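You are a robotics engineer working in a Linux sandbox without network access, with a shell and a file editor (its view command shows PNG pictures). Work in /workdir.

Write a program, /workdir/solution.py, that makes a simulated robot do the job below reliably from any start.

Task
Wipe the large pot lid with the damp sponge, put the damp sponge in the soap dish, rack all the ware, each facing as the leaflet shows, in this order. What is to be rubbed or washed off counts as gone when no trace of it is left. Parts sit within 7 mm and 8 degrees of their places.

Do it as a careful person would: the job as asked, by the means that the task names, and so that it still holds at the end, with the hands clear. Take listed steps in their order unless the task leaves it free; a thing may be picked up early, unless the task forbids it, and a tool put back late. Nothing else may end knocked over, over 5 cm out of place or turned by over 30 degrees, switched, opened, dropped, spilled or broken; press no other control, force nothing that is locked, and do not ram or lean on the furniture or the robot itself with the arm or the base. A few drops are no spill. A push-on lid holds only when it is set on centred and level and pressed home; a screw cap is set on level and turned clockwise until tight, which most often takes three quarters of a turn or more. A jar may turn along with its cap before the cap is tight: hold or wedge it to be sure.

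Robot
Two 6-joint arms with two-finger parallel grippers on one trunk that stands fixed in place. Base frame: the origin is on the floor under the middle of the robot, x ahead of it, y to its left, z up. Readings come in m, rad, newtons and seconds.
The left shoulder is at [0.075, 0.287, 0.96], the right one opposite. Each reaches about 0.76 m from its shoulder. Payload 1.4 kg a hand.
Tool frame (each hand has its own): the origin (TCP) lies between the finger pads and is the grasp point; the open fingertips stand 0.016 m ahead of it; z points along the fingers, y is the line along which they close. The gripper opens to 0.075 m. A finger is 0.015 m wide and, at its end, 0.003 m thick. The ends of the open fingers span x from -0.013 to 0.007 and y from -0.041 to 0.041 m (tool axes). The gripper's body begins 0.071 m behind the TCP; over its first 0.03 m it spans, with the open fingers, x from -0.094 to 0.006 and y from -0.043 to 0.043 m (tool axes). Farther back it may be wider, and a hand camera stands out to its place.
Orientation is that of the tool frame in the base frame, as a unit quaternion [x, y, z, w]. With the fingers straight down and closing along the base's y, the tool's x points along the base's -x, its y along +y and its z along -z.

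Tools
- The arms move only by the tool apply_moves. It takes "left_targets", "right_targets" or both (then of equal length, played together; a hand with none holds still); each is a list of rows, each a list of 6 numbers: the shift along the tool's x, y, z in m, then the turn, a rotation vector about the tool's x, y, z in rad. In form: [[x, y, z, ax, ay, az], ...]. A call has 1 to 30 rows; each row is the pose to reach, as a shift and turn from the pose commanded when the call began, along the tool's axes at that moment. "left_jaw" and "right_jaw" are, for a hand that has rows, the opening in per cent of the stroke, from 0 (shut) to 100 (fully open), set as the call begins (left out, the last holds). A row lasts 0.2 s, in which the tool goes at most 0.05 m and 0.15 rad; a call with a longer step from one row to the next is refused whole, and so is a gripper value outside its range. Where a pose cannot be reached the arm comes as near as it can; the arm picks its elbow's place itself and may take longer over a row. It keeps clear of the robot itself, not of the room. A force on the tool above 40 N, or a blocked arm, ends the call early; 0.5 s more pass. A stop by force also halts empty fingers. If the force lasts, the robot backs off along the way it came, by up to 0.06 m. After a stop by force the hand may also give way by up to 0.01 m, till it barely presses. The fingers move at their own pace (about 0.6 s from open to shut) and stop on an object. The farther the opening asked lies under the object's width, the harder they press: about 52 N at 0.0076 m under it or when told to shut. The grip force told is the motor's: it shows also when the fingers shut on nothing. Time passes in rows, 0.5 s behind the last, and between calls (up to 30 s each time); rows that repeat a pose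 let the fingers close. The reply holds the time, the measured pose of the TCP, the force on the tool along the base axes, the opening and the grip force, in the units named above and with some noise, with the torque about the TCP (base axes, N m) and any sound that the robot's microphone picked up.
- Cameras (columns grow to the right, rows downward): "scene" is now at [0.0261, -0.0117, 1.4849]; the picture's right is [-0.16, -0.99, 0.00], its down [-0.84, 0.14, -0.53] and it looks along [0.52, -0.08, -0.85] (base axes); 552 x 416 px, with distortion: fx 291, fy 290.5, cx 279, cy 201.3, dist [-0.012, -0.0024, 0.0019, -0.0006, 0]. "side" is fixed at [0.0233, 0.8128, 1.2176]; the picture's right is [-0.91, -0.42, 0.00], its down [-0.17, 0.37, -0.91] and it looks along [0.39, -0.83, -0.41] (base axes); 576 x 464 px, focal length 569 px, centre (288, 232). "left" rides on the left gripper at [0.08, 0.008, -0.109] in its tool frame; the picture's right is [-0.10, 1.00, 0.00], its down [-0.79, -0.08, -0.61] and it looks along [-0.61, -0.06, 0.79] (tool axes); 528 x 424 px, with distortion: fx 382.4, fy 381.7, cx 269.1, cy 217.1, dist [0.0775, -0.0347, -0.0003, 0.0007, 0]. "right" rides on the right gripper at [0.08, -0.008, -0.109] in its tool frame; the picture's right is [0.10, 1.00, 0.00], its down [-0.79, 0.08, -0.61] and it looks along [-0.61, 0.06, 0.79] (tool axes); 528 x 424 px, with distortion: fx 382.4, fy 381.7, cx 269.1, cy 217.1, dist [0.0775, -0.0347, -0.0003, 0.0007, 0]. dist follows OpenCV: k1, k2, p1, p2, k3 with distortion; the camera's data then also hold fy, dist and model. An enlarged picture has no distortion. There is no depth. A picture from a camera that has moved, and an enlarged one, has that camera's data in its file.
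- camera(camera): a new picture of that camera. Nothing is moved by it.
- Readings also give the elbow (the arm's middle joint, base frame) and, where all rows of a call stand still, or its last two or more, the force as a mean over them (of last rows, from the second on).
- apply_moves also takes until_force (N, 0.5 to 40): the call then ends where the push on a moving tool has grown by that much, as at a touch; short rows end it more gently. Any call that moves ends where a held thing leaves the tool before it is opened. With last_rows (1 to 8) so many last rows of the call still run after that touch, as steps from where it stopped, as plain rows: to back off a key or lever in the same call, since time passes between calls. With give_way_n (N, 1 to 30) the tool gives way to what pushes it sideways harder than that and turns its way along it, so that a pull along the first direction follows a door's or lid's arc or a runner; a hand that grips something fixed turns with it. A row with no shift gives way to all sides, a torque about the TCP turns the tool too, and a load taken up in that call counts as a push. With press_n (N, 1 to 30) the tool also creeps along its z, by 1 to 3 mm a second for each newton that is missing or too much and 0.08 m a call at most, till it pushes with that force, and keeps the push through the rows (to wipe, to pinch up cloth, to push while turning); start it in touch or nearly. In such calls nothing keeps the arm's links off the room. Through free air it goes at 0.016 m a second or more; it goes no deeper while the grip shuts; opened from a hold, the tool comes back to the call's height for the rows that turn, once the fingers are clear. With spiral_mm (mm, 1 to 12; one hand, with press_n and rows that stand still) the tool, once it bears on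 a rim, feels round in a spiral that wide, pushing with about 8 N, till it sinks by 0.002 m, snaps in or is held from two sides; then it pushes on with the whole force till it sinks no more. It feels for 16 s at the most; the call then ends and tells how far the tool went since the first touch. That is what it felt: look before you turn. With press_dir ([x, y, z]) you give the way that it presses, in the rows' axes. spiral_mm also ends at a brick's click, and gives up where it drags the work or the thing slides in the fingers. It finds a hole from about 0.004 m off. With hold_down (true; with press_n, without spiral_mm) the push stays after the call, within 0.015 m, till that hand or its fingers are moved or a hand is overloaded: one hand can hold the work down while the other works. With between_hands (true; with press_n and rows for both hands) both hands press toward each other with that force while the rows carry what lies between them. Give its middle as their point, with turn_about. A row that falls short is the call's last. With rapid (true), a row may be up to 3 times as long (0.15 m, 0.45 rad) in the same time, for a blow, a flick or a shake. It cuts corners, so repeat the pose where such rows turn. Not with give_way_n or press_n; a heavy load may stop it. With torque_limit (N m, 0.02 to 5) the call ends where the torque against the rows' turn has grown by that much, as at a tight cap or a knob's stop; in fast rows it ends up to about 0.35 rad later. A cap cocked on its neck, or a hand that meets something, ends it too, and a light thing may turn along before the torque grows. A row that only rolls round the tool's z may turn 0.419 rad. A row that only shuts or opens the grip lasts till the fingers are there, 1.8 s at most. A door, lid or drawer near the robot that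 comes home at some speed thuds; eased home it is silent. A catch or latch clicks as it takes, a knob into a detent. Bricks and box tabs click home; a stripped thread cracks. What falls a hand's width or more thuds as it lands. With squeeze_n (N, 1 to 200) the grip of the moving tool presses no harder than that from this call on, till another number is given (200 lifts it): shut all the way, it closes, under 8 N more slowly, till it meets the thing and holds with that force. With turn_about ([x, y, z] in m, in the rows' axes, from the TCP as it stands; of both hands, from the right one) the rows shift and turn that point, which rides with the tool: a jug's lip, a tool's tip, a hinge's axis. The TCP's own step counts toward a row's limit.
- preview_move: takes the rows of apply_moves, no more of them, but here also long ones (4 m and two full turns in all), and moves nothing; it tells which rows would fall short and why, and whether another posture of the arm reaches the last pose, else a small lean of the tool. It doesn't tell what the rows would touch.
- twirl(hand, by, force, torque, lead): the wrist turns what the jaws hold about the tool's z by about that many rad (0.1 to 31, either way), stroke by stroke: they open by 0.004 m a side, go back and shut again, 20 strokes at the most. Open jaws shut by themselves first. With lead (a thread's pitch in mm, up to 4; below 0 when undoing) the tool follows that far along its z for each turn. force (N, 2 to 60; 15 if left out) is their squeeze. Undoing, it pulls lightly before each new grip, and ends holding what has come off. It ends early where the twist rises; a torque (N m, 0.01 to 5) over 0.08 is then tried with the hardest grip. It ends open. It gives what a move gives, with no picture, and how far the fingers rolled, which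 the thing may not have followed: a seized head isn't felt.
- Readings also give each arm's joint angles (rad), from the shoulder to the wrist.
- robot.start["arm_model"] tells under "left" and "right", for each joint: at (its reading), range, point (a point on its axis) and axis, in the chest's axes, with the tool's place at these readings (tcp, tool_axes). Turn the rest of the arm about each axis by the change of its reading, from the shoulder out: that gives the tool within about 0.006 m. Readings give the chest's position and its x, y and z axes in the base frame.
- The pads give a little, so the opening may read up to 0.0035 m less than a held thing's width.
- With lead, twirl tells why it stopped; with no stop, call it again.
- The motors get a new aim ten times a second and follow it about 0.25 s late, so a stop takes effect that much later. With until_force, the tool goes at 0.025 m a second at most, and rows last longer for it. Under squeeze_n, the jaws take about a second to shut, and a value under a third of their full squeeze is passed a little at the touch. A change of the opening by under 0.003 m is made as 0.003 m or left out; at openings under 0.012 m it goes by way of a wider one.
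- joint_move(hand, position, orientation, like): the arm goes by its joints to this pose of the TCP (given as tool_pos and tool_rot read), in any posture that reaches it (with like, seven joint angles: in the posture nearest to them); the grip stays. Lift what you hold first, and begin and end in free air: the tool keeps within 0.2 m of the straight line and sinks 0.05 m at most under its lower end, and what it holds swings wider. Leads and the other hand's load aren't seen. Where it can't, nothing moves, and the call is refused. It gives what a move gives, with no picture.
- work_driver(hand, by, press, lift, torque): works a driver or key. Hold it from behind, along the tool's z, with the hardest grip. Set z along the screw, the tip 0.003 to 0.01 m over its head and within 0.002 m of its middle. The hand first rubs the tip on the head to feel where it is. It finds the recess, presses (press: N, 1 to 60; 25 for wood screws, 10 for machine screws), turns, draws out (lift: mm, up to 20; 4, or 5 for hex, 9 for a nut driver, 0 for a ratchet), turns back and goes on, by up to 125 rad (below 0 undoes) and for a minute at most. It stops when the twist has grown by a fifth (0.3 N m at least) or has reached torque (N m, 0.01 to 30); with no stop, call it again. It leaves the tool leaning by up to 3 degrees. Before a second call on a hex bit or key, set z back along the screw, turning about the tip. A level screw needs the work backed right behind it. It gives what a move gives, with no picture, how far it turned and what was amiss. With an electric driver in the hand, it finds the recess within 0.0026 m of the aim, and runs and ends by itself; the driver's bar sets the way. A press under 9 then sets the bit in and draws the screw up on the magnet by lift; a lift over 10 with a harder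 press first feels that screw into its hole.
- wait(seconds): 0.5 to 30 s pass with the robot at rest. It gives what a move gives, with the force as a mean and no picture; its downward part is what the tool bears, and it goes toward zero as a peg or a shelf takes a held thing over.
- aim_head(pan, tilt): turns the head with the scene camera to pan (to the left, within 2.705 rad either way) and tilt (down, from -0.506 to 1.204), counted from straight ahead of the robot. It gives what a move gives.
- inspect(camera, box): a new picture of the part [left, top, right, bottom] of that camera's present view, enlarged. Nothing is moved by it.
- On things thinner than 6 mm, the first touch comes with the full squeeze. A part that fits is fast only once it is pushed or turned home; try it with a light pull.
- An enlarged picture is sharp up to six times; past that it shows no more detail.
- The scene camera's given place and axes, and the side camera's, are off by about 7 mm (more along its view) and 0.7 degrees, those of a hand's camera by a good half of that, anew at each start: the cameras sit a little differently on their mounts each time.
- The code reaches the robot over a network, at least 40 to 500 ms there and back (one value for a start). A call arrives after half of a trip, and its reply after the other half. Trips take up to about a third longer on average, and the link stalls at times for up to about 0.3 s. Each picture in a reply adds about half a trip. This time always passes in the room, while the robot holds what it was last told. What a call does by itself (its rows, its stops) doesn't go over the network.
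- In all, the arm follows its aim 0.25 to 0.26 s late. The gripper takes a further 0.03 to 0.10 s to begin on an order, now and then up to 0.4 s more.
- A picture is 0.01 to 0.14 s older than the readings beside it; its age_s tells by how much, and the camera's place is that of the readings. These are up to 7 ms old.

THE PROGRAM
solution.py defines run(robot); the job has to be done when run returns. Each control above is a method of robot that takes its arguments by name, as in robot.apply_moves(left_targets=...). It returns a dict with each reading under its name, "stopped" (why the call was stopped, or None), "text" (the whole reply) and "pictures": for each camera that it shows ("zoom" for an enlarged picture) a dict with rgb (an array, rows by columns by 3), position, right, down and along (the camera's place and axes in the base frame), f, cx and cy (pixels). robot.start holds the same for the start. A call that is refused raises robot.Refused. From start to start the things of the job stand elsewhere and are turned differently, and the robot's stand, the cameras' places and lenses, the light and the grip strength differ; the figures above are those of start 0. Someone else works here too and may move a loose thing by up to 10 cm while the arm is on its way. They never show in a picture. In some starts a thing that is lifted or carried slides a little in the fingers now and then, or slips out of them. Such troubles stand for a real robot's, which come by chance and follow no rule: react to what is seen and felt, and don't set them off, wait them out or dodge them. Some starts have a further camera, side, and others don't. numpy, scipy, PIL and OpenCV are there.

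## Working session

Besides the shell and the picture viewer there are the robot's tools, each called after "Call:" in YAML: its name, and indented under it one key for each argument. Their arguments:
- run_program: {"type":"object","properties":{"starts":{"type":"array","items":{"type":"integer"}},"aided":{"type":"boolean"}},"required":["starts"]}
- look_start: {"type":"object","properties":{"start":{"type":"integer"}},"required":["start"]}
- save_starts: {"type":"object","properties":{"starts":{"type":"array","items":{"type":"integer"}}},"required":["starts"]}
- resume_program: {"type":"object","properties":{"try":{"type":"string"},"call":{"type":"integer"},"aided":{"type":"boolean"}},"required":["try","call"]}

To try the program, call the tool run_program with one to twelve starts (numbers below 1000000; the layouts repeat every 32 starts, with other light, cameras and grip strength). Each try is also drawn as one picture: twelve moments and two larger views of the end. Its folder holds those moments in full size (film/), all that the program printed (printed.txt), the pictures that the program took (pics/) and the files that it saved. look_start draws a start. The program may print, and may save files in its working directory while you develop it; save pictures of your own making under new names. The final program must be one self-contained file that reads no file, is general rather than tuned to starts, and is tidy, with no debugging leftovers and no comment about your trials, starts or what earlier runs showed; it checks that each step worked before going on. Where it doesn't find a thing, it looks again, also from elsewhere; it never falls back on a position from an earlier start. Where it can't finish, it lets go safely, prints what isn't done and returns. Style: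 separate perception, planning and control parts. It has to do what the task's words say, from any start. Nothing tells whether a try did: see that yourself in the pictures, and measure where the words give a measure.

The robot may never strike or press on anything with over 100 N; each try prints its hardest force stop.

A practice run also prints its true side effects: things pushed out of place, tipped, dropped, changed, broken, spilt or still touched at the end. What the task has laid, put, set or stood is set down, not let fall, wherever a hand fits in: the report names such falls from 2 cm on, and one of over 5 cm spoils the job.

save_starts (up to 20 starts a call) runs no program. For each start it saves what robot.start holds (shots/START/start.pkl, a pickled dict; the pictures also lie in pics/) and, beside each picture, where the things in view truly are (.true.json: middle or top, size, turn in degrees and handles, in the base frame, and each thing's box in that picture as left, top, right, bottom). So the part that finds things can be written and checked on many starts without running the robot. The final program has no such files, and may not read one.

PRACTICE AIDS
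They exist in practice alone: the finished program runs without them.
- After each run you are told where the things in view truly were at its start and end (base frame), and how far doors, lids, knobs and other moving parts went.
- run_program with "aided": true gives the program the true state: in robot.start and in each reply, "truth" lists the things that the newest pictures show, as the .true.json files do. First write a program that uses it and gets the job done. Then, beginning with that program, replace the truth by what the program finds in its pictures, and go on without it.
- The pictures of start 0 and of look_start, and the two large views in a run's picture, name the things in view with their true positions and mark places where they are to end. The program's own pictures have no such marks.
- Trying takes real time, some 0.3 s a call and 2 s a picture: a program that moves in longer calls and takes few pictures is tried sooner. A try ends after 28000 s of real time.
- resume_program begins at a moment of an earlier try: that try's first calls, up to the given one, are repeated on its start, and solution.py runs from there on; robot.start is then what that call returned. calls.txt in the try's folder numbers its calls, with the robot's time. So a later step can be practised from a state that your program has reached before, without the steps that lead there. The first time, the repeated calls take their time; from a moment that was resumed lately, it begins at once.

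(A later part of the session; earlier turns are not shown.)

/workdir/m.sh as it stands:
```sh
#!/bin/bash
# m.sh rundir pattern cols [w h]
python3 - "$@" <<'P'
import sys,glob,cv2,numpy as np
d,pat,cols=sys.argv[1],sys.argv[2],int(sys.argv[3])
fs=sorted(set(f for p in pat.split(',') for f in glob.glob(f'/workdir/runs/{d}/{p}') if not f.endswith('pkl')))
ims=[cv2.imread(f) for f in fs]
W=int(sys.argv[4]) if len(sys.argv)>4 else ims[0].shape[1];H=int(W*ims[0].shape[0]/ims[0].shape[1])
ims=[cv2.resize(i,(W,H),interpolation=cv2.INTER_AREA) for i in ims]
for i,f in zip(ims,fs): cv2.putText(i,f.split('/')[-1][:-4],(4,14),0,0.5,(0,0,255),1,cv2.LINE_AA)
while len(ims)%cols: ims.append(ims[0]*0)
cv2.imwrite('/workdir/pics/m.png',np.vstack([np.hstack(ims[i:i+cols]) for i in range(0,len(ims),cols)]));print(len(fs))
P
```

View /workdir/pics/m.png

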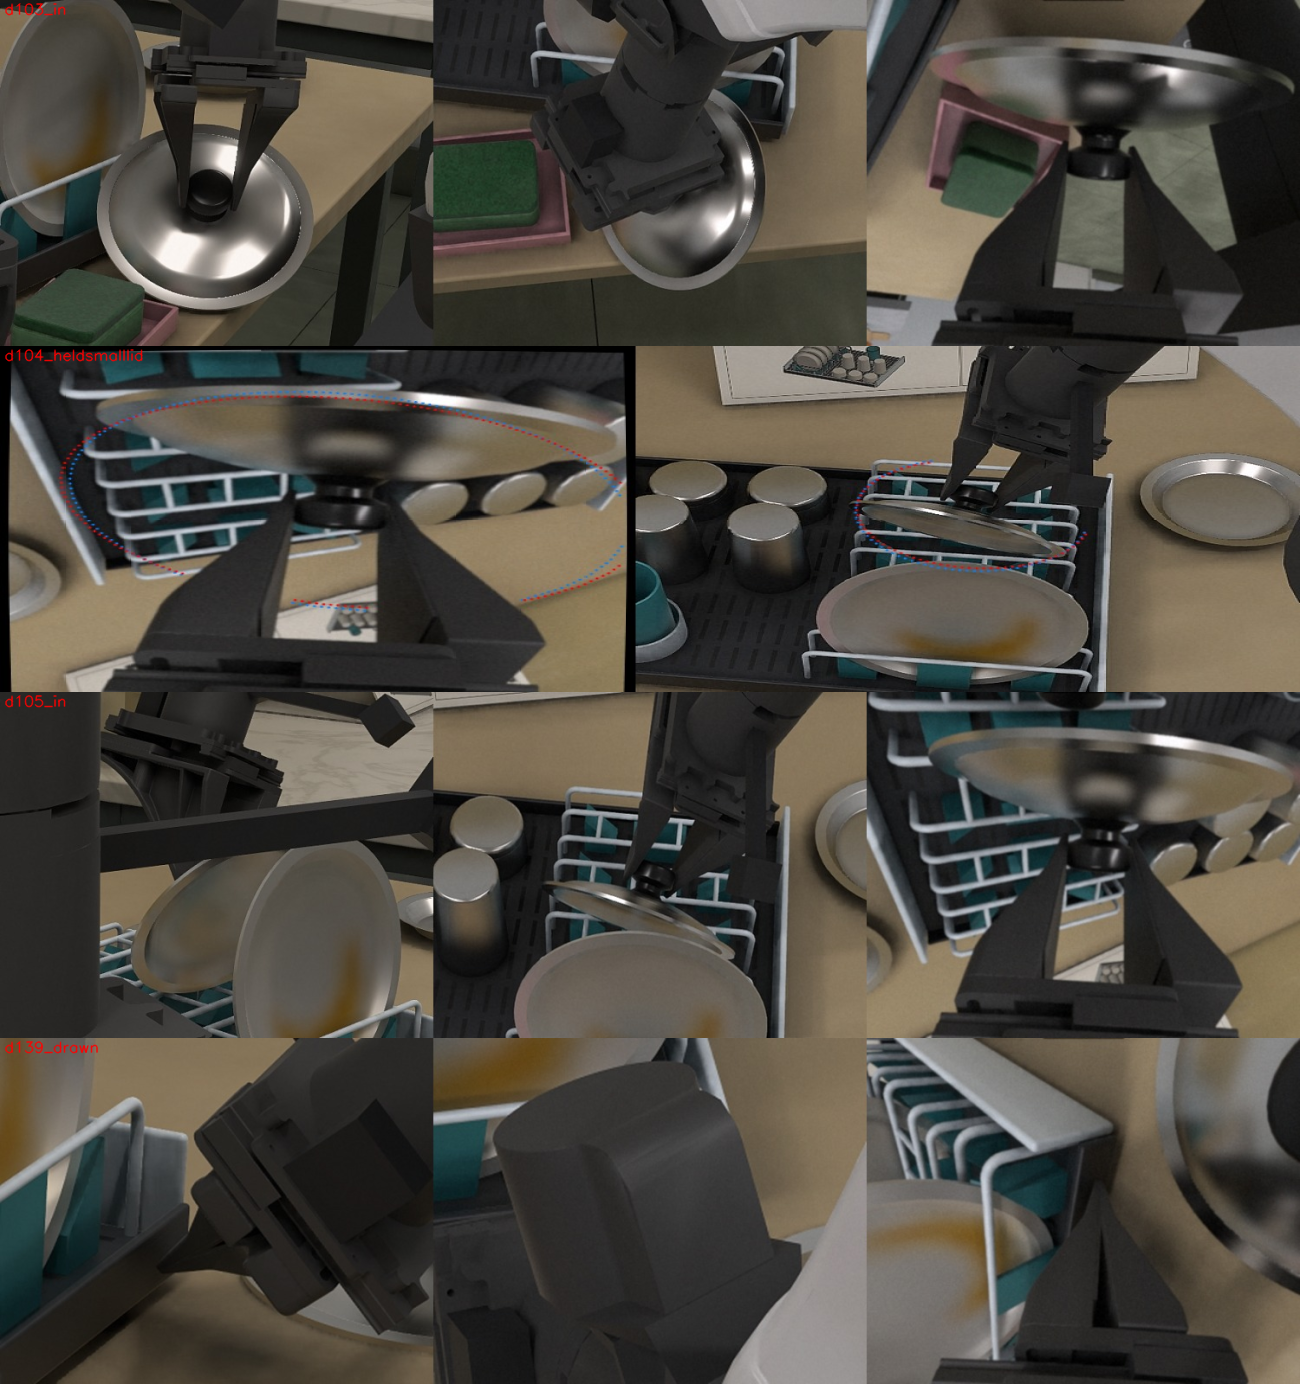

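```bash
cd /workdir && cat src/30_things.py
```

```text
# ======================================================================================
# Perception: the things
# ======================================================================================

def inner_edges(view, kind, at, step):
    """The edges that show within a thing's outline; on a plate those of its wall, where that faces the camera."""
    points, normals = along_loops(view, kind.lines, at, step)
    camera = at[:3, 3]
    if kind is PLATE:
        wall = Z - points * [1.0, 1.0, 0.0] * 1.05 / norm(points[:, :2])[:, None]
        seen = np.sign(camera[2] - FLANGE_Z) * ((camera - points) * wall).sum(1) > 0.15 * norm(camera - points)
    else:
        seen = (camera[2] > points[:, 2]) == (points[:, 2] > 0)
    return points[seen], normals[seen]


def thing_edges(kind, on_table=True, step=3.0):
    """The edge model of a kind of thing, for fit_pose.  On the table a plate's foot merges with its shadow."""
    def edges(view, at):
        found = [outline(view, kind.parts[:1] if kind is PLATE and on_table else kind.parts, at, step), inner_edges(view, kind, at, step)]
        if kind.tint == "black" and at[2, 3] > 0:
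            found.append(outline(view, kind.parts[-1:], at, step / 2))
        points, normals = (np.vstack(column) for column in zip(*found))
        keep = ~view.looked_up(view.hidden, view.project(points, at)[0])
        return view.smooth, points[keep], normals[keep]
    return edges


def edge_scores(views, edges, at, shifts=np.zeros((1, 3))):
    """How well a model's edges match pictures (0 to 1) when its pose `at` is shifted by each of `shifts`."""
    sums, count = np.zeros(len(shifts)), 0
    for view in views:
        _, points, normals = edges(view, inverse(at) @ view.at)
        if len(points) >= 20:
            pick = np.linspace(0, len(points) - 1, min(len(points), 90)).astype(int)
            (nx, ny), points = normals[pick].T, carried(at, points[pick])
            grain = np.vstack([view.sample(view.grain, view.project(points + shifts[k:k + 5000, None])[0])
                               for k in range(0, len(shifts), 5000)])
            sums, count = sums + grain[..., 0] @ (nx * nx - ny * ny) + grain[..., 1] @ (2 * nx * ny), count + len(pick)
    return sums / max(count, 1)


def tints(view):
    """Masks of the colours that things have, judged against the colour of the table."""
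    tone = np.log(cv2.GaussianBlur(view.smooth, (0, 0), 1.5) + 5)
    warm = (tone[..., 0] - tone[..., 2] > 0.2) & (tone[..., 0] > np.percentile(tone[..., 0], 50))
    red, green, blue = (tone - np.median(tone[warm], axis=0)).transpose(2, 0, 1)
    masks = {"any": np.ones_like(warm), "black": np.maximum(red + 0.4, blue) < -0.6,
             "steel": (blue - red > 0.17) & (green - red < 0.35) & (green - red > -0.03),
             "green": (green - red > 0.4) & (green - blue > 0.0), "teal": (blue - red > 0.9) & (green - red > 0.55)}
    return masks | {"pink or green": masks["green"] | (red - green > 0.08) & (blue - green > 0.12)}


def sightings(view, kind, spots, tint=None):
    """The best matches (score, pose) of a kind of thing lying at one of these spots."""
    if tint is not None:
        pixels = view.project(spots + kind.height * Z)[0]
        spots = spots[view.looked_up(tint, pixels) & view.inside(pixels)]
    cells, cell_of = np.unique(np.floor(spots / 0.06), axis=0, return_inverse=True)
    matches, edges = [], thing_edges(kind)
    for cell in range(len(cells)):
        here = spots[cell_of == cell]
        for yaw in [0.0] if kind.round else degrees(-90, 84, 6):
            scores = edge_scores([view], edges, pose(None, here.mean(0)) @ spin(Z, yaw), here - here.mean(0))
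            matches.append((scores.max(), pose(None, here[scores.argmax()]) @ spin(Z, yaw)))
    found = []
    for score, at in sorted(matches, key=lambda match: -match[0]):
        if score > 0.2 and len(found) < 2 * kind.count + 2 and all(norm(at[:3, 3] - old[:3, 3]) > 0.015 for _, old in found):
            at = fit_pose([view], edges, at, at, (0.01, 0.01, 1e-4, 1e-3, 1e-3, 0.1), (3, 2, 2)).at
            found.append((edge_scores([view], edges, at)[0], at))
    return found


def best_fit(views, edges, expected, guesses, shifts, spread, least=0.35):
    """The pose of a model near one of the guesses, shifted by one of the shifts; or None.  The expected pose is favoured."""
    off = np.hypot(0.05 * norm(gap(guesses, expected)[:, None, 3:]), norm(shifts))
    scores = np.array([edge_scores(views, edges, at, shifts) for at in guesses]) + 0.22 * np.exp(-0.5 * (off / 0.008) ** 2)
    guess, step = np.unravel_index(scores.argmax(), scores.shape)
    at = fit_pose(views, edges, pose(None, shifts[step]) @ guesses[guess], guesses[guess], spread, (4, 3, 2, 2)).at
    score = edge_scores(views, edges, at)[0]
    TRACE("fit", views, edges, expected, at, score)
    return at if score > least else None


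def sight_lying(view, thing, reach):
    """A lying thing's pose from a close picture, if it is within `reach` of where it was; else None."""
    steps, rises = np.linspace(-2 * reach, 2 * reach, 41), np.arange(-0.008, 0.0081, 0.001 if thing.kind is PLATE else 0.004)
    guesses = thing.at @ spin(Z, np.zeros(1) if thing.kind.round else degrees(-12, 12, 3))
    spread = (0.005, 0.005, 0.004, 0.012, 0.012, 0.001 if thing.kind.round else 0.3)
    if thing.astray:
        guesses = (guesses[::2, None] @ pose(matrix(corners(degrees(-6, 6, 6), degrees(-6, 6, 6), (0.0,))))).reshape(-1, 4, 4)
        rises, spread, reach = np.arange(-0.012, 0.0121, 0.003), (0.008, 0.06), 1.6 * reach
    at = best_fit([view], thing_edges(thing.kind), thing.at, guesses, corners(steps, steps, rises), spread)
    return at if at is not None and norm(at[:2, 3] - thing.at[:2, 3]) < reach else None


def plate_in_fingers(in_hand, opening, share=1.0):
    """A held plate's pose with its tilt made good: the wider the fingers stand, the less it has lined up with them."""
    tilt = np.radians(1.5 + share * 6000 * max(opening - 0.0023, 0.0)) + np.arcsin(in_hand[2, 2])
    return PINCH @ spin(X, -np.sign(in_hand[1, 2]) * tilt) @ inverse(PINCH) @ in_hand


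def sight_held(views, kind, in_hand, opening):
    """The pose of a held thing in the tool frame, or None.  The views' poses are given in that frame; the hand's own is first."""
    edges, steps, pinch, give = thing_edges(kind, False), np.arange(-0.014, 0.0141, 0.001), PADS, 1.0
    if kind is PLATE:
        steps, pinch, give = steps[10:-10], PINCH, 0.03
        in_hand = max(plate_in_fingers(in_hand, opening, np.linspace(0.5, 1.4, 10)),
                      key=lambda at: edge_scores(views[:1], edges, at, np.outer(steps / 4, Y)).max())
    guesses = pinch @ spin(Y, degrees(-24, 24, 3)) @ inverse(pinch) @ in_hand
    spread = (0.004, 0.001 * give, 0.004, 0.02 * give, 0.02, 0.01 * give)
    return best_fit(views, edges, in_hand, guesses, corners(steps, (0.0,), steps), spread)


def is_seated(view, seat, things, least=0.35):
    """Whether a picture shows a thing in this seat of the drainer, behind those that are racked before it."""
    view = view.without([part for thing in things if thing.seat and thing.at[0, 3] < seat.rest[0, 3] - 0.03 for part in thing.parts], 2)
    steps = np.arange(-0.008, 0.0081, 0.002)
    at = best_fit([view], thing_edges(seat.kind, False), seat.rest, seat.rest[None], corners(steps, steps, (-0.002, 0.0, 0.002)),
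                  (0.004, 0.05), least)
    return (at is not None and norm(at[:3, 3] - seat.rest[:3, 3]) < 0.007
            and angle_between(at[:3, 2], seat.rest[:3, 2]) < np.radians(8))


def dome_pixels(view, lid, angles, radii):
    return view.project(carried(lid.at @ spin(Z, angles), np.c_[radii, 0 * radii, DOME_TOP - radii ** 2 / (2 * DOME_RADIUS)]))[0]


def yellowness(view, lid, angles, glare):
    """How much yellower the middle ring of the dome is than its borders, at these angles of the lid; NaN where unseen."""
    pixels = dome_pixels(view, lid, angles, np.ravel([[0.026, 0.028, 0.03], [0.045, 0.048, 0.051], [0.063, 0.065, 0.067]]))
    colours = view.sample(view.smooth, pixels)
    seen = view.inside(pixels) & ~view.looked_up(view.hidden, pixels) & (colours.max(-1) < glare)
    tone = np.where(seen, np.log((colours[..., 0] + 10) / (colours[..., 2] + 10)), np.nan)
    return tone.reshape(-1, 3, 3).mean(2) @ [-0.5, 1.0, -0.5]


def find_stain(view, lid):
    """The angle of the stain's middle in the lid's frame, or None if no stain stands out."""
    angles = degrees(0, 357, 3)
    stained = np.nan_to_num(yellowness(view, lid, angles, 245)) > 0.08
    if stained.sum() < 15:
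        return None
    middle = np.angle(np.exp(1j * angles[stained]).sum())
    offsets = np.angle(np.exp(1j * (angles[stained] - middle)))
    return middle + np.percentile(offsets[np.abs(offsets) < 1.9], (4, 96)).mean()


def is_clean(view, lid, tool):
    """Whether the dome shines, so that it mirrors the dark hand on its knob, and no yellow shows on the arc about the lid's x."""
    x, y, _ = -(inverse(lid.at) @ tool)[:3, 2]
    shades = view.sample(view.smooth, dome_pixels(view, lid, np.arctan2(y, x) + np.r_[0, degrees(90, 270, 5)], np.linspace(0.04, 0.06, 5)))
    tones = np.nan_to_num(yellowness(view, lid, degrees(-54, 54, 2), np.inf))
    TRACE("clean", view, tones, np.median(shades[0]) / np.median(shades[1:]))
    return np.median(shades[0]) < 0.1 * np.median(shades[1:]) and np.median(tones) < 0.04


def find_things(view, drainer, known):
    """The things that lie on the table around the drainer, besides those that are known."""
    spots = drainer[:3, 3] + corners(np.arange(-0.4, 0.25, 0.0025), np.arange(-0.66, 0.66, 0.0025), (0.0,))
    spots = spots[DRAINER_SOLIDS[0].moved(drainer).distance(spots) > 0.02]
    colours = tints(view)
    matches = [(score - 0.15 * (kind is PLATE), Thing(kind, at)) for kind in set(missing_from(known))
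               for score, at in sightings(view, kind, spots, colours[kind.tint]) if score > 0.48]
    things = list(known)
    for _, thing in sorted(matches, key=lambda match: -match[0]):
        if view.shows(thing.parts) > 0.55 and thing.kind in missing_from(things) and not any(overlap(thing, old) for old in things):
            things.append(thing)
    return things[len(known):]


def changes(view, before):
    """Where a picture differs from an earlier one of the same camera."""
    now, then = (np.log(cv2.GaussianBlur(v.smooth, (0, 0), 1.5) + 15) for v in (view, before))
    step = now - then - np.median((now - then)[::8, ::8], axis=(0, 1))
    return cv2.blur(((np.abs(step).max(2) > 0.15) & (view.hidden == 0)).astype(np.float32), (41, 41)) > 0.2


class Relief:
    """How high the convex parts on the table reach, from place to place."""

    CELL, CORNER = 0.002, np.array([0.0, -1.0])

    def __init__(self, parts):
        self.heights = np.zeros((1000, 700), np.float32)
        for part in sorted(parts, key=lambda part: part[:, 2].max()):
            cv2.fillConvexPoly(self.heights, cv2.convexHull(self.cells(part)), float(part[:, 2].max()))
        self.heights = cv2.dilate(self.heights, np.ones((3, 3)))

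    def cells(self, points):
        return np.round((points[..., :2] - self.CORNER) / self.CELL).astype(np.int32)

    def bearing(self, spot, underside):
        """The frame in which a thing with this underside (points, by the origin) would come to rest over a spot."""
        columns, rows = self.cells(spot + underside).T
        slopes = corners(np.arange(-0.6, 0.61, 0.04), np.arange(-0.6, 0.61, 0.04), (1.0,))
        rises = (self.heights[rows, columns] - slopes @ underside.T).max(1)
        best = np.argmin(rises + 0.001 * norm(slopes))
        return pose(matrix(np.cross(slopes[best], Z)), spot + rises[best] * Z)

    def resting_poses(self, kind, spot):
        """The poses in which a fallen thing may lie over a spot."""
        disc = np.vstack([circle(r, 0.0, 40) for r in np.arange(kind.radius * (1.0 if kind.round else 0.7), 0.0, -0.006)])
        disc[:, 2] = np.clip(norm(disc) - 0.05, 0.0, 0.0125) * (kind is PLATE)
        stances = spin(Z, np.zeros(1) if kind.round else degrees(-90, 80, 10))
        if kind in CUPS:
            stances = np.concatenate([stances, [shift(0.0, 0.0, kind.height) @ spin(Y, np.pi)], on_side(kind, degrees(0, 350, 10))])
        return self.bearing(spot, disc) @ stances


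def erase_edges(view, thing):
    """Wipe a known thing's edges from a picture's grain, so that they do not count for another."""
    at = inverse(thing.at) @ view.at
    for pixel in view.project(thing_edges(thing.kind)(view, at)[1], at)[0]:
        cv2.circle(view.grain, np.round(pixel).astype(int).tolist(), 3, (0.0, 0.0), -1)


def alike(A, B):
    """Whether two poses of a thing have much the same place and axis."""
    return norm((A - B) @ [0.0, 0.0, 0.1, 1.0]) < 0.012


def find_stray(view, before, kind, relief, spots, refuted):
    """The best match (score, pose) of a kind of thing that may lie in any way near one of the spots, and did not before.

    Poses that a closer look has refuted count for less.
    """
    edges, steps, middle = thing_edges(kind), np.arange(-0.016, 0.0161, 0.002), [kind.height / 2 * Z]
    shifts, matches, changed = corners(steps, steps, (0.0,)), [], changes(view, before)
    for spot in spots[view.looked_up(cv2.dilate(changed.astype(np.uint8), np.ones((61, 61))), view.project(spots + 0.04 * Z)[0])]:
        for at in relief.resting_poses(kind, spot):
            if view.looked_up(changed, view.project(carried(at, middle))[0])[0]:
                scores = edge_scores([view], edges, at, shifts)
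                matches.append((scores.max(), pose(None, shifts[scores.argmax()]) @ at))
    fitted = [fit_pose([view], edges, at, at, (0.01, 0.01, 0.002, 0.04, 0.04, 0.15), (6, 4, 3, 2, 2)).at
              for _, at in sorted(matches, key=lambda match: -match[0])[:25]]
    matches = [(edge_scores([view], edges, at)[0] - 0.08 * sum(alike(at, old) for old in refuted), at)
               for at in fitted if view.shows(Thing(kind, at).parts) > 0.55]
    return max(((score, at) for score, at in matches if score > edge_scores([before], edges, at)[0] + 0.2),
               key=lambda match: match[0], default=(0.0, None))


def overlap(a, b):
    """Whether two things cannot both be there; the sponge may lie on anything."""
    reach = sum(thing.kind.radius * (1.0 if thing.kind.round else 0.55) for thing in (a, b))
    return not (a.seat or b.seat or SPONGE in (a.kind, b.kind)) and norm(a.at[:2, 3] - b.at[:2, 3]) < 0.7 * reach


def table_front(view, drainer):
    """The x of the table's front edge, from a whole scene picture."""
    xs = drainer[0, 3] - np.arange(0.16, 0.48, 0.002)
    grid = np.stack(np.meshgrid(xs, drainer[1, 3] + np.arange(-0.5, 0.5, 0.01), [0.0], indexing="ij"), -1)[:, :, 0]
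    red = np.percentile(view.sample(view.smooth, view.project(grid)[0])[..., 0], 70, axis=1)
    return xs[np.argmax(np.append(red[:-1], 0.0) < 0.7 * np.median(red[:50]))] + 0.01
```

```bash
cd /workdir && cat src/80_workplace.py
```

```text
# ======================================================================================
# Control: moving among the things, and keeping track of them
# ======================================================================================

TABLE_HEIGHT = 0.742
PARKED = {"left": tool_pose((0.2, 0.55, 0.24), 1.0), "right": tool_pose((0.17, -0.58, 0.24), -1.1)}


class Workplace:
    """Keeps the site up to date and brings the arms to poses in it."""

    def __init__(self, robot):
        self.robot, self.scene = robot, None
        self.lost = []  # the kind of each thing that has been looked for in vain
        self.orderly = None  # the last view from above in which nothing was seen astray
        self.refuted = []  # poses at which a hand's camera has not found what seemed to lie there
        self.arms = {hand: Arm(robot, hand, shift(0.0, 0.0, -TABLE_HEIGHT)) for hand in HANDS}
        self.site = Site({hand: arm.calibration for hand, arm in self.arms.items()})

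    # ----- moves

    def planner(self, hand):
        """A planner that also knows the other arm as it stands, and what that holds."""
        other = self.arms[HANDS[1 - HANDS.index(hand)]]
        planner = self.site.planner(hand, [arm.held for arm in self.arms.values()],
                                    [Thing(other.held.kind, other.at @ other.in_hand)] if other.held else [])
        planner.solids += arm_solids(other.calibration, other.q, other.opening)
        return planner

    def go(self, hand, T, jaw=None):
        """Travel to a tool pose, clear of everything."""
        arm, planner = self.arms[hand], self.planner(hand)
        body = hand_points(arm.opening if arm.held else max(arm.opening, jaw or 0.0))
        if arm.held:
            body = np.vstack([body] + [carried(arm.in_hand, solid.hull()) for solid in arm.held.kind.solids])
        arm.anchor()
        if planner.ease(T) < -0.1 or planner.room(T, body) < -0.004:
            raise Trouble(f"the {hand} hand cannot get there")
        arm.travel(planner.route(arm.aim, arm.calibration.joints(T)[0], body), jaw)

    def park(self, *hands):
        for hand in hands or sorted(HANDS, key=lambda hand: -self.arms[hand].at[2, 3]):
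            if not self.arms[hand].held and norm(gap(self.arms[hand].at, PARKED[hand])[:3]) > 0.05:
                self.go(hand, PARKED[hand])

    # ----- the scene camera

    def enlarged(self, box):
        view = View(self.robot.inspect(camera="scene", box=box)["pictures"]["zoom"])
        view.at = self.scene.at @ inverse(self.scene.told) @ view.told
        return view

    def overhead(self, area):
        """A sharp view of an area, joined from enlarged pictures of the scene camera."""
        return overhead_view([self.enlarged(box) for box in zoom_boxes(self.scene, area, 4)], area)

    def around(self, point):
        """An enlarged picture of the scene camera about a point, with the arms masked out."""
        view = self.enlarged(zoom_boxes(self.scene, point + circle(0.07), 4)[0])
        for arm in self.arms.values():
            view.hide([solid.hull() for solid in arm_solids(arm.calibration, arm.q, arm.opening)])
        return view

    def find_drainer(self):
        """Fix the world frame on the drainer."""
        self.scene = View(self.robot.camera(camera="scene")["pictures"]["scene"])
        site, found = self.site, locate_drainer(self.scene)
        if found is None:
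            raise Trouble("the drainer is not in sight")
        level = shift(0.0, 0.0, -found[2, 3])
        self.scene.at = level @ self.scene.told
        view = self.overhead(carried(level @ found, corners((-0.16, 0.16), (-0.24, 0.24), (0.0, 0.07))))
        upright = shift(*found[:2, 3], 0.0) @ spin(Z, heading(found))
        fit = fit_pose([view], drainer_edges, inverse(level @ found) @ view.at, inverse(upright) @ view.at,
                       (0.02, 0.015), (6, 4, 3, 2, 2, 2), True)
        found = inverse(level) @ view.at @ inverse(fit.at)
        site.drainer = shift(*found[:2, 3], 0.0) @ spin(Z, heading(found))
        self.scene.at = site.drainer @ inverse(found) @ self.scene.told
        site.home, site.front, site.seats = site.drainer, table_front(self.scene, site.drainer), seats_in(site.drainer)
        for arm in self.arms.values():
            arm.calibration.base = shift(0.0, 0.0, -found[2, 3])

    def search(self, view):
        """Add the missing things that a picture shows.

        The large lid's x is turned to its stain.  In the dish the sponge lies higher, and its foot is lost in shade.
        """
        site, view = self.site, view.without(self.site.racked_parts(), 1)
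        for thing in find_things(view, site.drainer, site.things):
            site.things.append(thing)
            if thing.kind is LARGE_LID:
                stain = find_stain(view, thing)
                thing.at, site.stain_seen = thing.at @ spin(Z, stain or 0.0), stain is not None
        if site.sponge_is_in_dish():
            place = site.the(SPONGE).at[:3, 3]
            place[:] = *view.on_level(view.project(place)[0], DISH.height / 2)[:2], DISH_FLOOR

    def look_around(self):
        """Search the table from above with the hands' cameras until nothing is missing."""
        for hand in HANDS:
            for x, y in ((0.05, 0.42), (-0.2, 0.45), (-0.24, 0.15)):
                planner = self.planner(hand)
                tools = viewpoints(planner, [self.site.middle + [x, -SIDE[hand] * y, 0.0]], 0.045)
                if len(tools) and missing_from(self.site.things):
                    self.go(hand, loftiest(planner, tools), STROKE)
                    view = self.arms[hand].look()
                    self.search(view)
                    TRACE("survey", view, True)
            self.park(hand)

    def search_strays(self, view, expected):
        """Look, where the table has changed, for fallen things: those newly missing, or found far from where they were expected."""
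        site = self.site
        spots = site.middle + corners(np.arange(-0.38, 0.26, 0.025), np.arange(-0.66, 0.66, 0.025), (0.0,))
        moved = [thing for thing in site.things
                 if not thing.seat and not any(old.kind is thing.kind and not old.astray and alike(old.at, thing.at) for old in expected)]
        missing = missing_from(site.things + [Thing(kind, None) for kind in self.lost])
        for kind, found in [(thing.kind, thing) for thing in moved] + [(kind, None) for kind in missing]:
            others = [thing for thing in site.things if thing is not found]
            relief = Relief([carried(site.drainer, part) for part in DRAINER_WHITE + DRAINER_DARK]
                            + [solid.hull() for thing in others for solid in thing.solids])
            bare = view.without([part for thing in others if thing.kind in (kind, *CUPS) for part in thing.parts], 3)
            for thing in others:
                erase_edges(bare, thing)
            score, at = find_stray(bare, self.orderly, kind, relief, spots, self.refuted)
            TRACE("stray", bare, kind, None, score, at, found)
            if score > (edge_scores([bare], thing_edges(kind), found.at)[0] + 0.05 if found else 0.45):
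                site.things = others + [Thing(kind, at, astray=at[2, 2] < 0.997 or at[2, 3] > 0.004)]

    def survey(self, just_racked=None):
        """Find anew the drainer and all that is not in it, and see whether the thing just racked is in its seat."""
        self.park()
        site, expected = self.site, self.site.things
        view = self.overhead(site.middle + corners((-0.42, 0.26), (-0.7, 0.7), (0.0, 0.09)))
        site.move_drainer(sight_drainer_from_above(view.without(site.racked_parts()), site.drainer))
        doubtful = just_racked if just_racked and not is_seated(view, just_racked.seat, site.things) else None
        site.things = [thing for thing in site.things if thing.seat and thing is not doubtful]
        self.search(view)
        for seat in site.open_seats():
            if seat.kind in missing_from(site.things) and self.orderly and is_seated(view, seat, site.things, 0.55):
                site.things.append(Thing(seat.kind, seat.rest, seat))
        if self.orderly:
            self.search_strays(view.without(site.racked_parts(), 1), expected)
        TRACE("survey", view, not doubtful)
        if not any(thing.astray for thing in site.things):
            self.orderly = view
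        if all(arm.calibration.mount_fit for arm in self.arms.values()):
            if missing_from(site.things) not in ([], self.lost):
                self.look_around()
            if doubtful and doubtful.kind in missing_from(site.things):
                site.things.append(replace(doubtful, askew=True))
            self.lost = missing_from(site.things)

    # ----- the hands' cameras

    def sight(self, hand, view, search):
        """Improve an arm's calibration by a picture that shows the drainer."""
        arm, expected = self.arms[hand], inverse(self.site.drainer) @ view.at
        fit = sight_drainer(view, expected, search and len(arm.calibration.sightings) < 2) or search and sight_drainer(view, expected, True)
        TRACE("sighted", arm, view, fit)
        if fit:
            arm.calibration.add(arm.q, fit, self.site.drainer)

    def calibrate(self, hand):
        arm, views, visited = self.arms[hand], [], []
        while len(arm.calibration.sightings) < 7 or not arm.calibration.mount_fit:
            if len(views) > 16:
                raise Trouble(f"the {hand} camera does not make out the drainer")
            self.go(hand, looking_pose(self.planner(hand), self.site.drainer, visited), STROKE)
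            visited.append(arm.q)
            views.append(arm.look())
            self.sight(hand, views[-1], True)
            if len(views) > 3 and not arm.calibration.mount_fit:
                arm.calibration.mount_fit = sight_fingers(views, arm.opening, arm.calibration.nominal_mount)
                arm.calibration.solve()
        self.park(hand)
```

```bash
cd /workdir && grep -n -A22 "^def sight_drainer_from_above" src/20_camera.py; grep -n -A22 "^def locate_drainer" src/20_camera.py; grep -n -A32 "^def fit_pose" src/20_camera.py; grep -n -A18 "^def drainer_edges" src/20_camera.py; cat dev/off.py; cat dev/dry.py
```

```text
287:def sight_drainer_from_above(view, expected):
288-    """The drainer's pose on the table, where it may have slid."""
289-    def fitted(at):
290-        return fit_pose([view], drainer_edges, at, at, (0.02, 0.02, 1e-5, 1e-5, 1e-5, 0.1), (6, 4, 3, 2, 2))
291-
292-    fits = [fitted(expected)]
293-    if fits[0].share < 0.8:
294-        steps, guesses = np.arange(-0.1, 0.1, 0.0025), expected @ spin(Z, degrees(-16, 16, 1))
295-        scores = np.array([edge_scores([view], drainer_edges, at, corners(steps, steps, (0.0,))) for at in guesses])
296-        fits += [fitted(pose(None, corners(steps, steps, (0.0,))[scores[k].argmax()]) @ guesses[k]) for k in np.argsort(-scores.max(1))[:4]]
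297-    best = max(fits, key=lambda fit: fit.share)
298-    return best.at if best.share > 0.65 else expected
299-
300-
301-def locate_drainer(view):
302-    """The drainer's pose in the base frame from a whole scene picture, or None."""
303-    cell, level, half = 0.004, 0.775, 65
304-    xs, ys = np.arange(0.15, 1.1, cell), np.arange(-0.75, 0.75, cell)
305-    grid = np.stack(np.meshgrid(xs, ys, [level], indexing="ij"), -1)[:, :, 0]
306-    plan = view.sample(view.smooth, view.project(grid, view.told)[0])
307-    red, green, blue = plan.transpose(2, 0, 1)
308-    teal = (np.minimum(green, blue) - red > 0.2 * green + 4).astype(np.float32)
309-    dark = (plan.max(2) < 0.55 * np.percentile(red, 75)).astype(np.float32) * (1 - teal)
301:def locate_drainer(view):
302-    """The drainer's pose in the base frame from a whole scene picture, or None."""
303-    cell, level, half = 0.004, 0.775, 65
304-    xs, ys = np.arange(0.15, 1.1, cell), np.arange(-0.75, 0.75, cell)
305-    grid = np.stack(np.meshgrid(xs, ys, [level], indexing="ij"), -1)[:, :, 0]
306-    plan = view.sample(view.smooth, view.project(grid, view.told)[0])
307-    red, green, blue = plan.transpose(2, 0, 1)
308-    teal = (np.minimum(green, blue) - red > 0.2 * green + 4).astype(np.float32)
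309-    dark = (plan.max(2) < 0.55 * np.percentile(red, 75)).astype(np.float32) * (1 - teal)
310-    u, v = np.meshgrid(*[np.arange(-half, half + 1) * cell] * 2, indexing="ij")
311-    matches = []
312-    for yaw in degrees(0, 356, 4):
313-        x, y = u * np.cos(yaw) + v * np.sin(yaw), v * np.cos(yaw) - u * np.sin(yaw)
314-        tray = (abs(x) < TRAY_X) & (abs(y) < TRAY_Y - 0.007)
315-        around = (abs(x) < TRAY_X + 0.02) & (abs(y) < TRAY_Y + 0.02) & ~tray
316-        seats = (abs(x) < 0.135) & (abs(y - SLOT_Y) < 0.07)
317-        scores = (cv2.matchTemplate(dark, (tray * np.where(y < 0.04, 1.0, 0.2) - around).astype(np.float32), cv2.TM_CCORR)
318-                  + cv2.matchTemplate(teal, 4 * seats.astype(np.float32), cv2.TM_CCORR))
319-        i, j = np.unravel_index(scores.argmax(), scores.shape)
320-        matches.append((scores[i, j], shift(xs[i + half], ys[j + half], level - 0.03) @ spin(Z, yaw)))
321-    fits = []
322-    for _, guess in sorted(matches, key=lambda m: -m[0])[:4]:
323-        expected = inverse(guess) @ view.told
202:def fit_pose(views, edges, start, expected, spread, reaches, of_camera=False):
203-    """The pose of a model at which its edges fall on those of pictures; or that of one camera to the model.
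204-
205-    edges(view, at) gives the image to search, the model's edge points and their normals.
206-    spread tells how far the pose may well lie from `expected` (three shifts, three turns).
207-    A model may look half a pixel fatter or thinner than it is, so its size tells little about its distance.
208-    """
209-    prior, fitted = np.diag(np.repeat(spread, 6 // len(spread)) ** -2.0), start
210-
211-    def camera(view):
212-        return fitted if of_camera else inverse(fitted) @ view.at
213-
214-    def linearised(view, _, points, normals, aims):
215-        slopes = normal_slopes(view, points, normals, camera(view))
216-        rows = (np.c_[-slopes, np.cross(slopes, points - fitted[:3, 3])] if of_camera
217-                else np.c_[slopes @ fitted[:3, :3].T, np.cross(points, slopes) @ fitted[:3, :3].T])
218-        misses = ((aims - view.project(points, camera(view))[0]) * normals).sum(1)
219-        weights = 0.3 / (1 + (misses / (0.3 * reach)) ** 2)
220-        fatness = 0.0 if of_camera else weights @ rows / (weights.sum() + 0.5 ** -2)
221-        return rows, weights[:, None] * (rows - fatness), misses
222-
223-    for reach in reaches:
224-        matches = [(view, *edge_matches(view, edges, camera(view), reach)) for view in views]
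225-        sought = sum(match[1] for match in matches)
226-        if sought < 20:
227-            return Fit(start, np.zeros((6, 6)), 0.0, 0)
228-        for _ in range(3):
229-            rows, weighted, misses = (np.concatenate(column) for column in zip(*(linearised(*match) for match in matches)))
230-            information = weighted.T @ rows
231-            fitted = nudged(fitted, np.linalg.solve(information + prior, weighted.T @ misses - prior @ gap(fitted, expected)))
232-    agree = int((np.abs(misses) < 0.5 * reaches[-1]).sum())
233-    return Fit(fitted, information, agree / sought, agree)
234-
236:def drainer_edges(view, at):
237-    points, normals = outline(view, DRAINER_WHITE, at)
238-    outside = view.project(points, at)[0] + 2.5 * normals
239-    keep = view.looked_up(view.mask(DRAINER_DARK, at), outside) & ~view.looked_up(view.hidden, outside)
240-    return view.smooth.min(2), points[keep], normals[keep]
241-
242-
243-def drainer_guesses(view, at, reach, rolls, count):
244-    """Camera poses near `at` (drainer frame) from which the white parts best match the picture."""
245-    def band(image):
246-        return cv2.GaussianBlur(image, (0, 0), 1.2) - cv2.GaussianBlur(image, (0, 0), 7.0)
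247-
248-    image = band(np.log(view.smooth.min(2) + 20)) * (view.hidden == 0)
249-    image = cv2.copyMakeBorder(image, reach, reach, reach, reach, cv2.BORDER_CONSTANT, value=0)
250-    guesses = []
251-    for roll in rolls:
252-        rolled = at @ spin(Z, roll)
253-        scores = cv2.matchTemplate(image, band(view.mask(DRAINER_WHITE, rolled).astype(np.float32)), cv2.TM_CCORR)
254-        rows, columns = np.nonzero(scores == cv2.dilate(scores, np.ones((9, 9))))
from sol import *
import pickle,time,json,sys,types
import sol as _s
np.set_printoptions(precision=2,suppress=True,linewidth=200)
L=pickle.load(open('/workdir/dev/layouts.pkl','rb'));K={k.name:k for k in KINDS}
ST=pickle.load(open('/workdir/shots/0/start.pkl','rb'));FR=pickle.load(open('/workdir/dev/fronts.pkl','rb'))
Kind.__repr__=lambda s:s.name
class R: start=ST;Refused=KeyError
def world(s):
    w=Job(R);t=w.site;t.drainer=L[s][0];t.front=FR[s];t.things=[Thing(K[n],at) for n,at in L[s][1]];t.seats=seats_in(t.drainer);t.home=t.drainer
    for h,a in w.arms.items(): a.q=a.aim=a.calibration.joints(PARKED[h])[0]
    return w
_m=types.ModuleType('solx');sys.modules['solx']=_m
_m.__dict__.update({k:v for k,v in _s.__dict__.items() if isinstance(v,type)});_m._kind=lambda n:K[n]
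def load(p): return pickle.load(open('/workdir/runs/'+p+'.pkl','rb'))[1]
def pic(run,name):
    p=json.load(open(f'/workdir/runs/{run}/pics/{name}.json'));p['rgb']=cv2.imread(f'/workdir/runs/{run}/pics/{name}.png')[:,:,::-1];return View(p)
def dots(im,v,P,c,k=1,r=1):
    for u in v.project(P)[0]: cv2.circle(im,(int((u[0]+.5)*k*16-8),int((u[1]+.5)*k*16-8)),int(16*r),c,-1,cv2.LINE_AA,4)
def lean_of(g): return round(float(np.degrees(angle_between(g[:3,2],-Z))))
import glob,os
def names(run,cam):
    return sorted((int(os.path.basename(f).split('_')[0]),os.path.basename(f)[:-5]) for f in glob.glob(f'/workdir/runs/{run}/pics/*_{cam}.json'))
def handpic(w,run,name):
    h=name.split('_')[1];v=pic(run,name);c=w.arms[h].calibration
    q=backward(h,v.told@inverse(c.nominal_mount))[0];v.at=c.tool(q)@c.mount();v.q=q;return v
def surveys(run):
    "groups of consecutive scene zooms"
    ns=[n for n in names(run,'zoom')];gs=[]
    for k,n in ns:
        if gs and gs[-1][-1][0]==k-1: gs[-1].append((k,n))
        else: gs.append([(k,n)])
    return [[n for _,n in g] for g in gs if len(g)>8]
def mosaic(w,run,group,area=None):
    vs=[pic(run,n) for n in group]
    for v in vs: v.at=w.scene.at@inverse(w.scene.told)@v.told
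    if area is None: area=w.site.drainer[:3,3]+corners((-0.4,0.26),(-0.7,0.7),(0.0,0.09))
    return overhead_view(vs,area)
def unpacked(d):
    v = View.__new__(View); v.rgb = cv2.imdecode(d['jpg'], 1); v.hidden = cv2.imdecode(d['hidden'], 0); v.focal, v.centre, v.at = d['focal'], d['centre'], d['at']
    v.height, v.width = v.hidden.shape; v.told = v.at; v.smooth = cv2.GaussianBlur(v.rgb.astype(np.float32), (0, 0), 0.7); return v
def drawn(view, models, colours=None):
    im = view.rgb[:, :, ::-1].copy()
    for k, (edges, at) in enumerate(models):
        at = inverse(at) @ view.at; _, p, n = edges(view, at)
        for u in view.project(p[::2], at)[0]: cv2.circle(im, (int(u[0] * 16), int(u[1] * 16)), 10, colours[k] if colours else (0, 0, 255), -1, cv2.LINE_AA, 4)
    return im
def sheet(ims,cols,name='m'):
    h,w=ims[0].shape[:2];ims=[cv2.resize(i,(w,h)) for i in ims]
    while len(ims)%cols: ims.append(ims[0]*0)
    cv2.imwrite('/workdir/pics/%s.png'%name,np.vstack([np.hstack(ims[i:i+cols]) for i in range(0,len(ims),cols)]))
class Refused(Exception): pass
# dry run of the planning for whole layouts
from off import *
def ap(m,o):
    if m is None: o.append('NONE');raise Trouble('none')
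    o.append('%s%s:%s%.1f'%(m.thing.kind.name.replace('large ','L').replace('small ','S')[:4],'' if m.seat.racked else '>',m.hand[0],m.merit)+('/%d'%lean_of(m.hold) if m.thing.kind in LIDS else ''))
    m.thing.at=m.seat.at;m.thing.seat=m.seat if m.seat.racked else None
mode=sys.argv[1]
for s in [int(x) for x in sys.argv[2:]] or range(32):
    w=world(s);site=w.site;o=[];t0=time.time()
    lid,sp,dish=site.the(LARGE_LID),site.the(SPONGE),site.the(DISH)
    try:
        plan=plan_wipe(site);o.append('W%.1f@%d,%d/%d/%d'%(plan.merit,*(100*plan.at[:2,3]),np.degrees(heading(plan.at)),lean_of(plan.hold)))
        if covers(plan.at,sp): ap(move_aside(site,sp,plan),o)
        if norm(gap(plan.at,lid.at)[:2])>0.001: ap(direct_move(site,lid,seat_on_table(LARGE_LID,plan.at)),o)
        m=grip_for_wiping(site,sp,plan)
        if m is None or m.merit<GOOD:
            for x in plan_moves(site,[sp],seat_on_dome(lid,heading(plan.at))) or [None]: ap(x,o)
            m=grip_for_wiping(site,sp,plan)
        o.append('grip%.1f'%(m.merit if m else -9))
        d=ways_to_seat(site.planner(plan.wiper,(sp,)),seat_in_dish(dish),plan.hold[None])[0][0]
        if d<GOOD:
            sp.at=seat_on_dome(lid,heading(plan.at)).at;o.append('rest')
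            for x in plan_moves(site,[sp],seat_in_dish(dish)) or [None]: ap(x,o)
        else: o.append('dish%.1f'%d)
    except Trouble as e: o.append('!!'+str(e))
    sp.at=seat_in_dish(dish).at;o.append('(%.0fs)'%(time.time()-t0))
    if mode=='all':
        def shove(d):
            h,*wy=way_to_shove(site,d);o.append('SHOVE%.0f,%.0f%s/%d'%(d.slide*1000,d.y*1000,h[0],lean_of(wy[0])))
            site.move_drainer(site.drainer@replace(d,slide=np.clip(d.slide,-.045,.045)).effect);o.append('[%d,%d,%d]'%(*(1000*site.drainer[:2,3]),np.degrees(heading(site.drainer))))
        while d:=plan_pull(site):
            if ware:=in_the_way(site,d):
                m=move_clear_of(site,d,ware[0]);ap(m,o);o.append('%d,%d'%tuple(100*m.seat.at[:2,3]))
            else: shove(d)
        o.append('(%.0fs)'%(time.time()-t0))
        for _ in range(30):
            moves=next_moves(site,[t for k in WARE for t in site.loose(k)])
            if not moves: break
            ap(moves[0],o)
        try:
            while site.drainer_is_displaced(): shove(plan_push(site))
        except Trouble as e: o.append(str(e)+str(plan_push(site)))
        o.append('LEFT %s'%[x.kind.name for x in site.open_seats()] if site.open_seats() else 'ok')
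    print(s,' '.join(o),'%.0fs'%(time.time()-t0),flush=True)
```

```bash
cd /workdir && ./m.sh 050_start18 'd138*.jpg,d140*.jpg,d150*.jpg' 1 1100
```

```text
3
```

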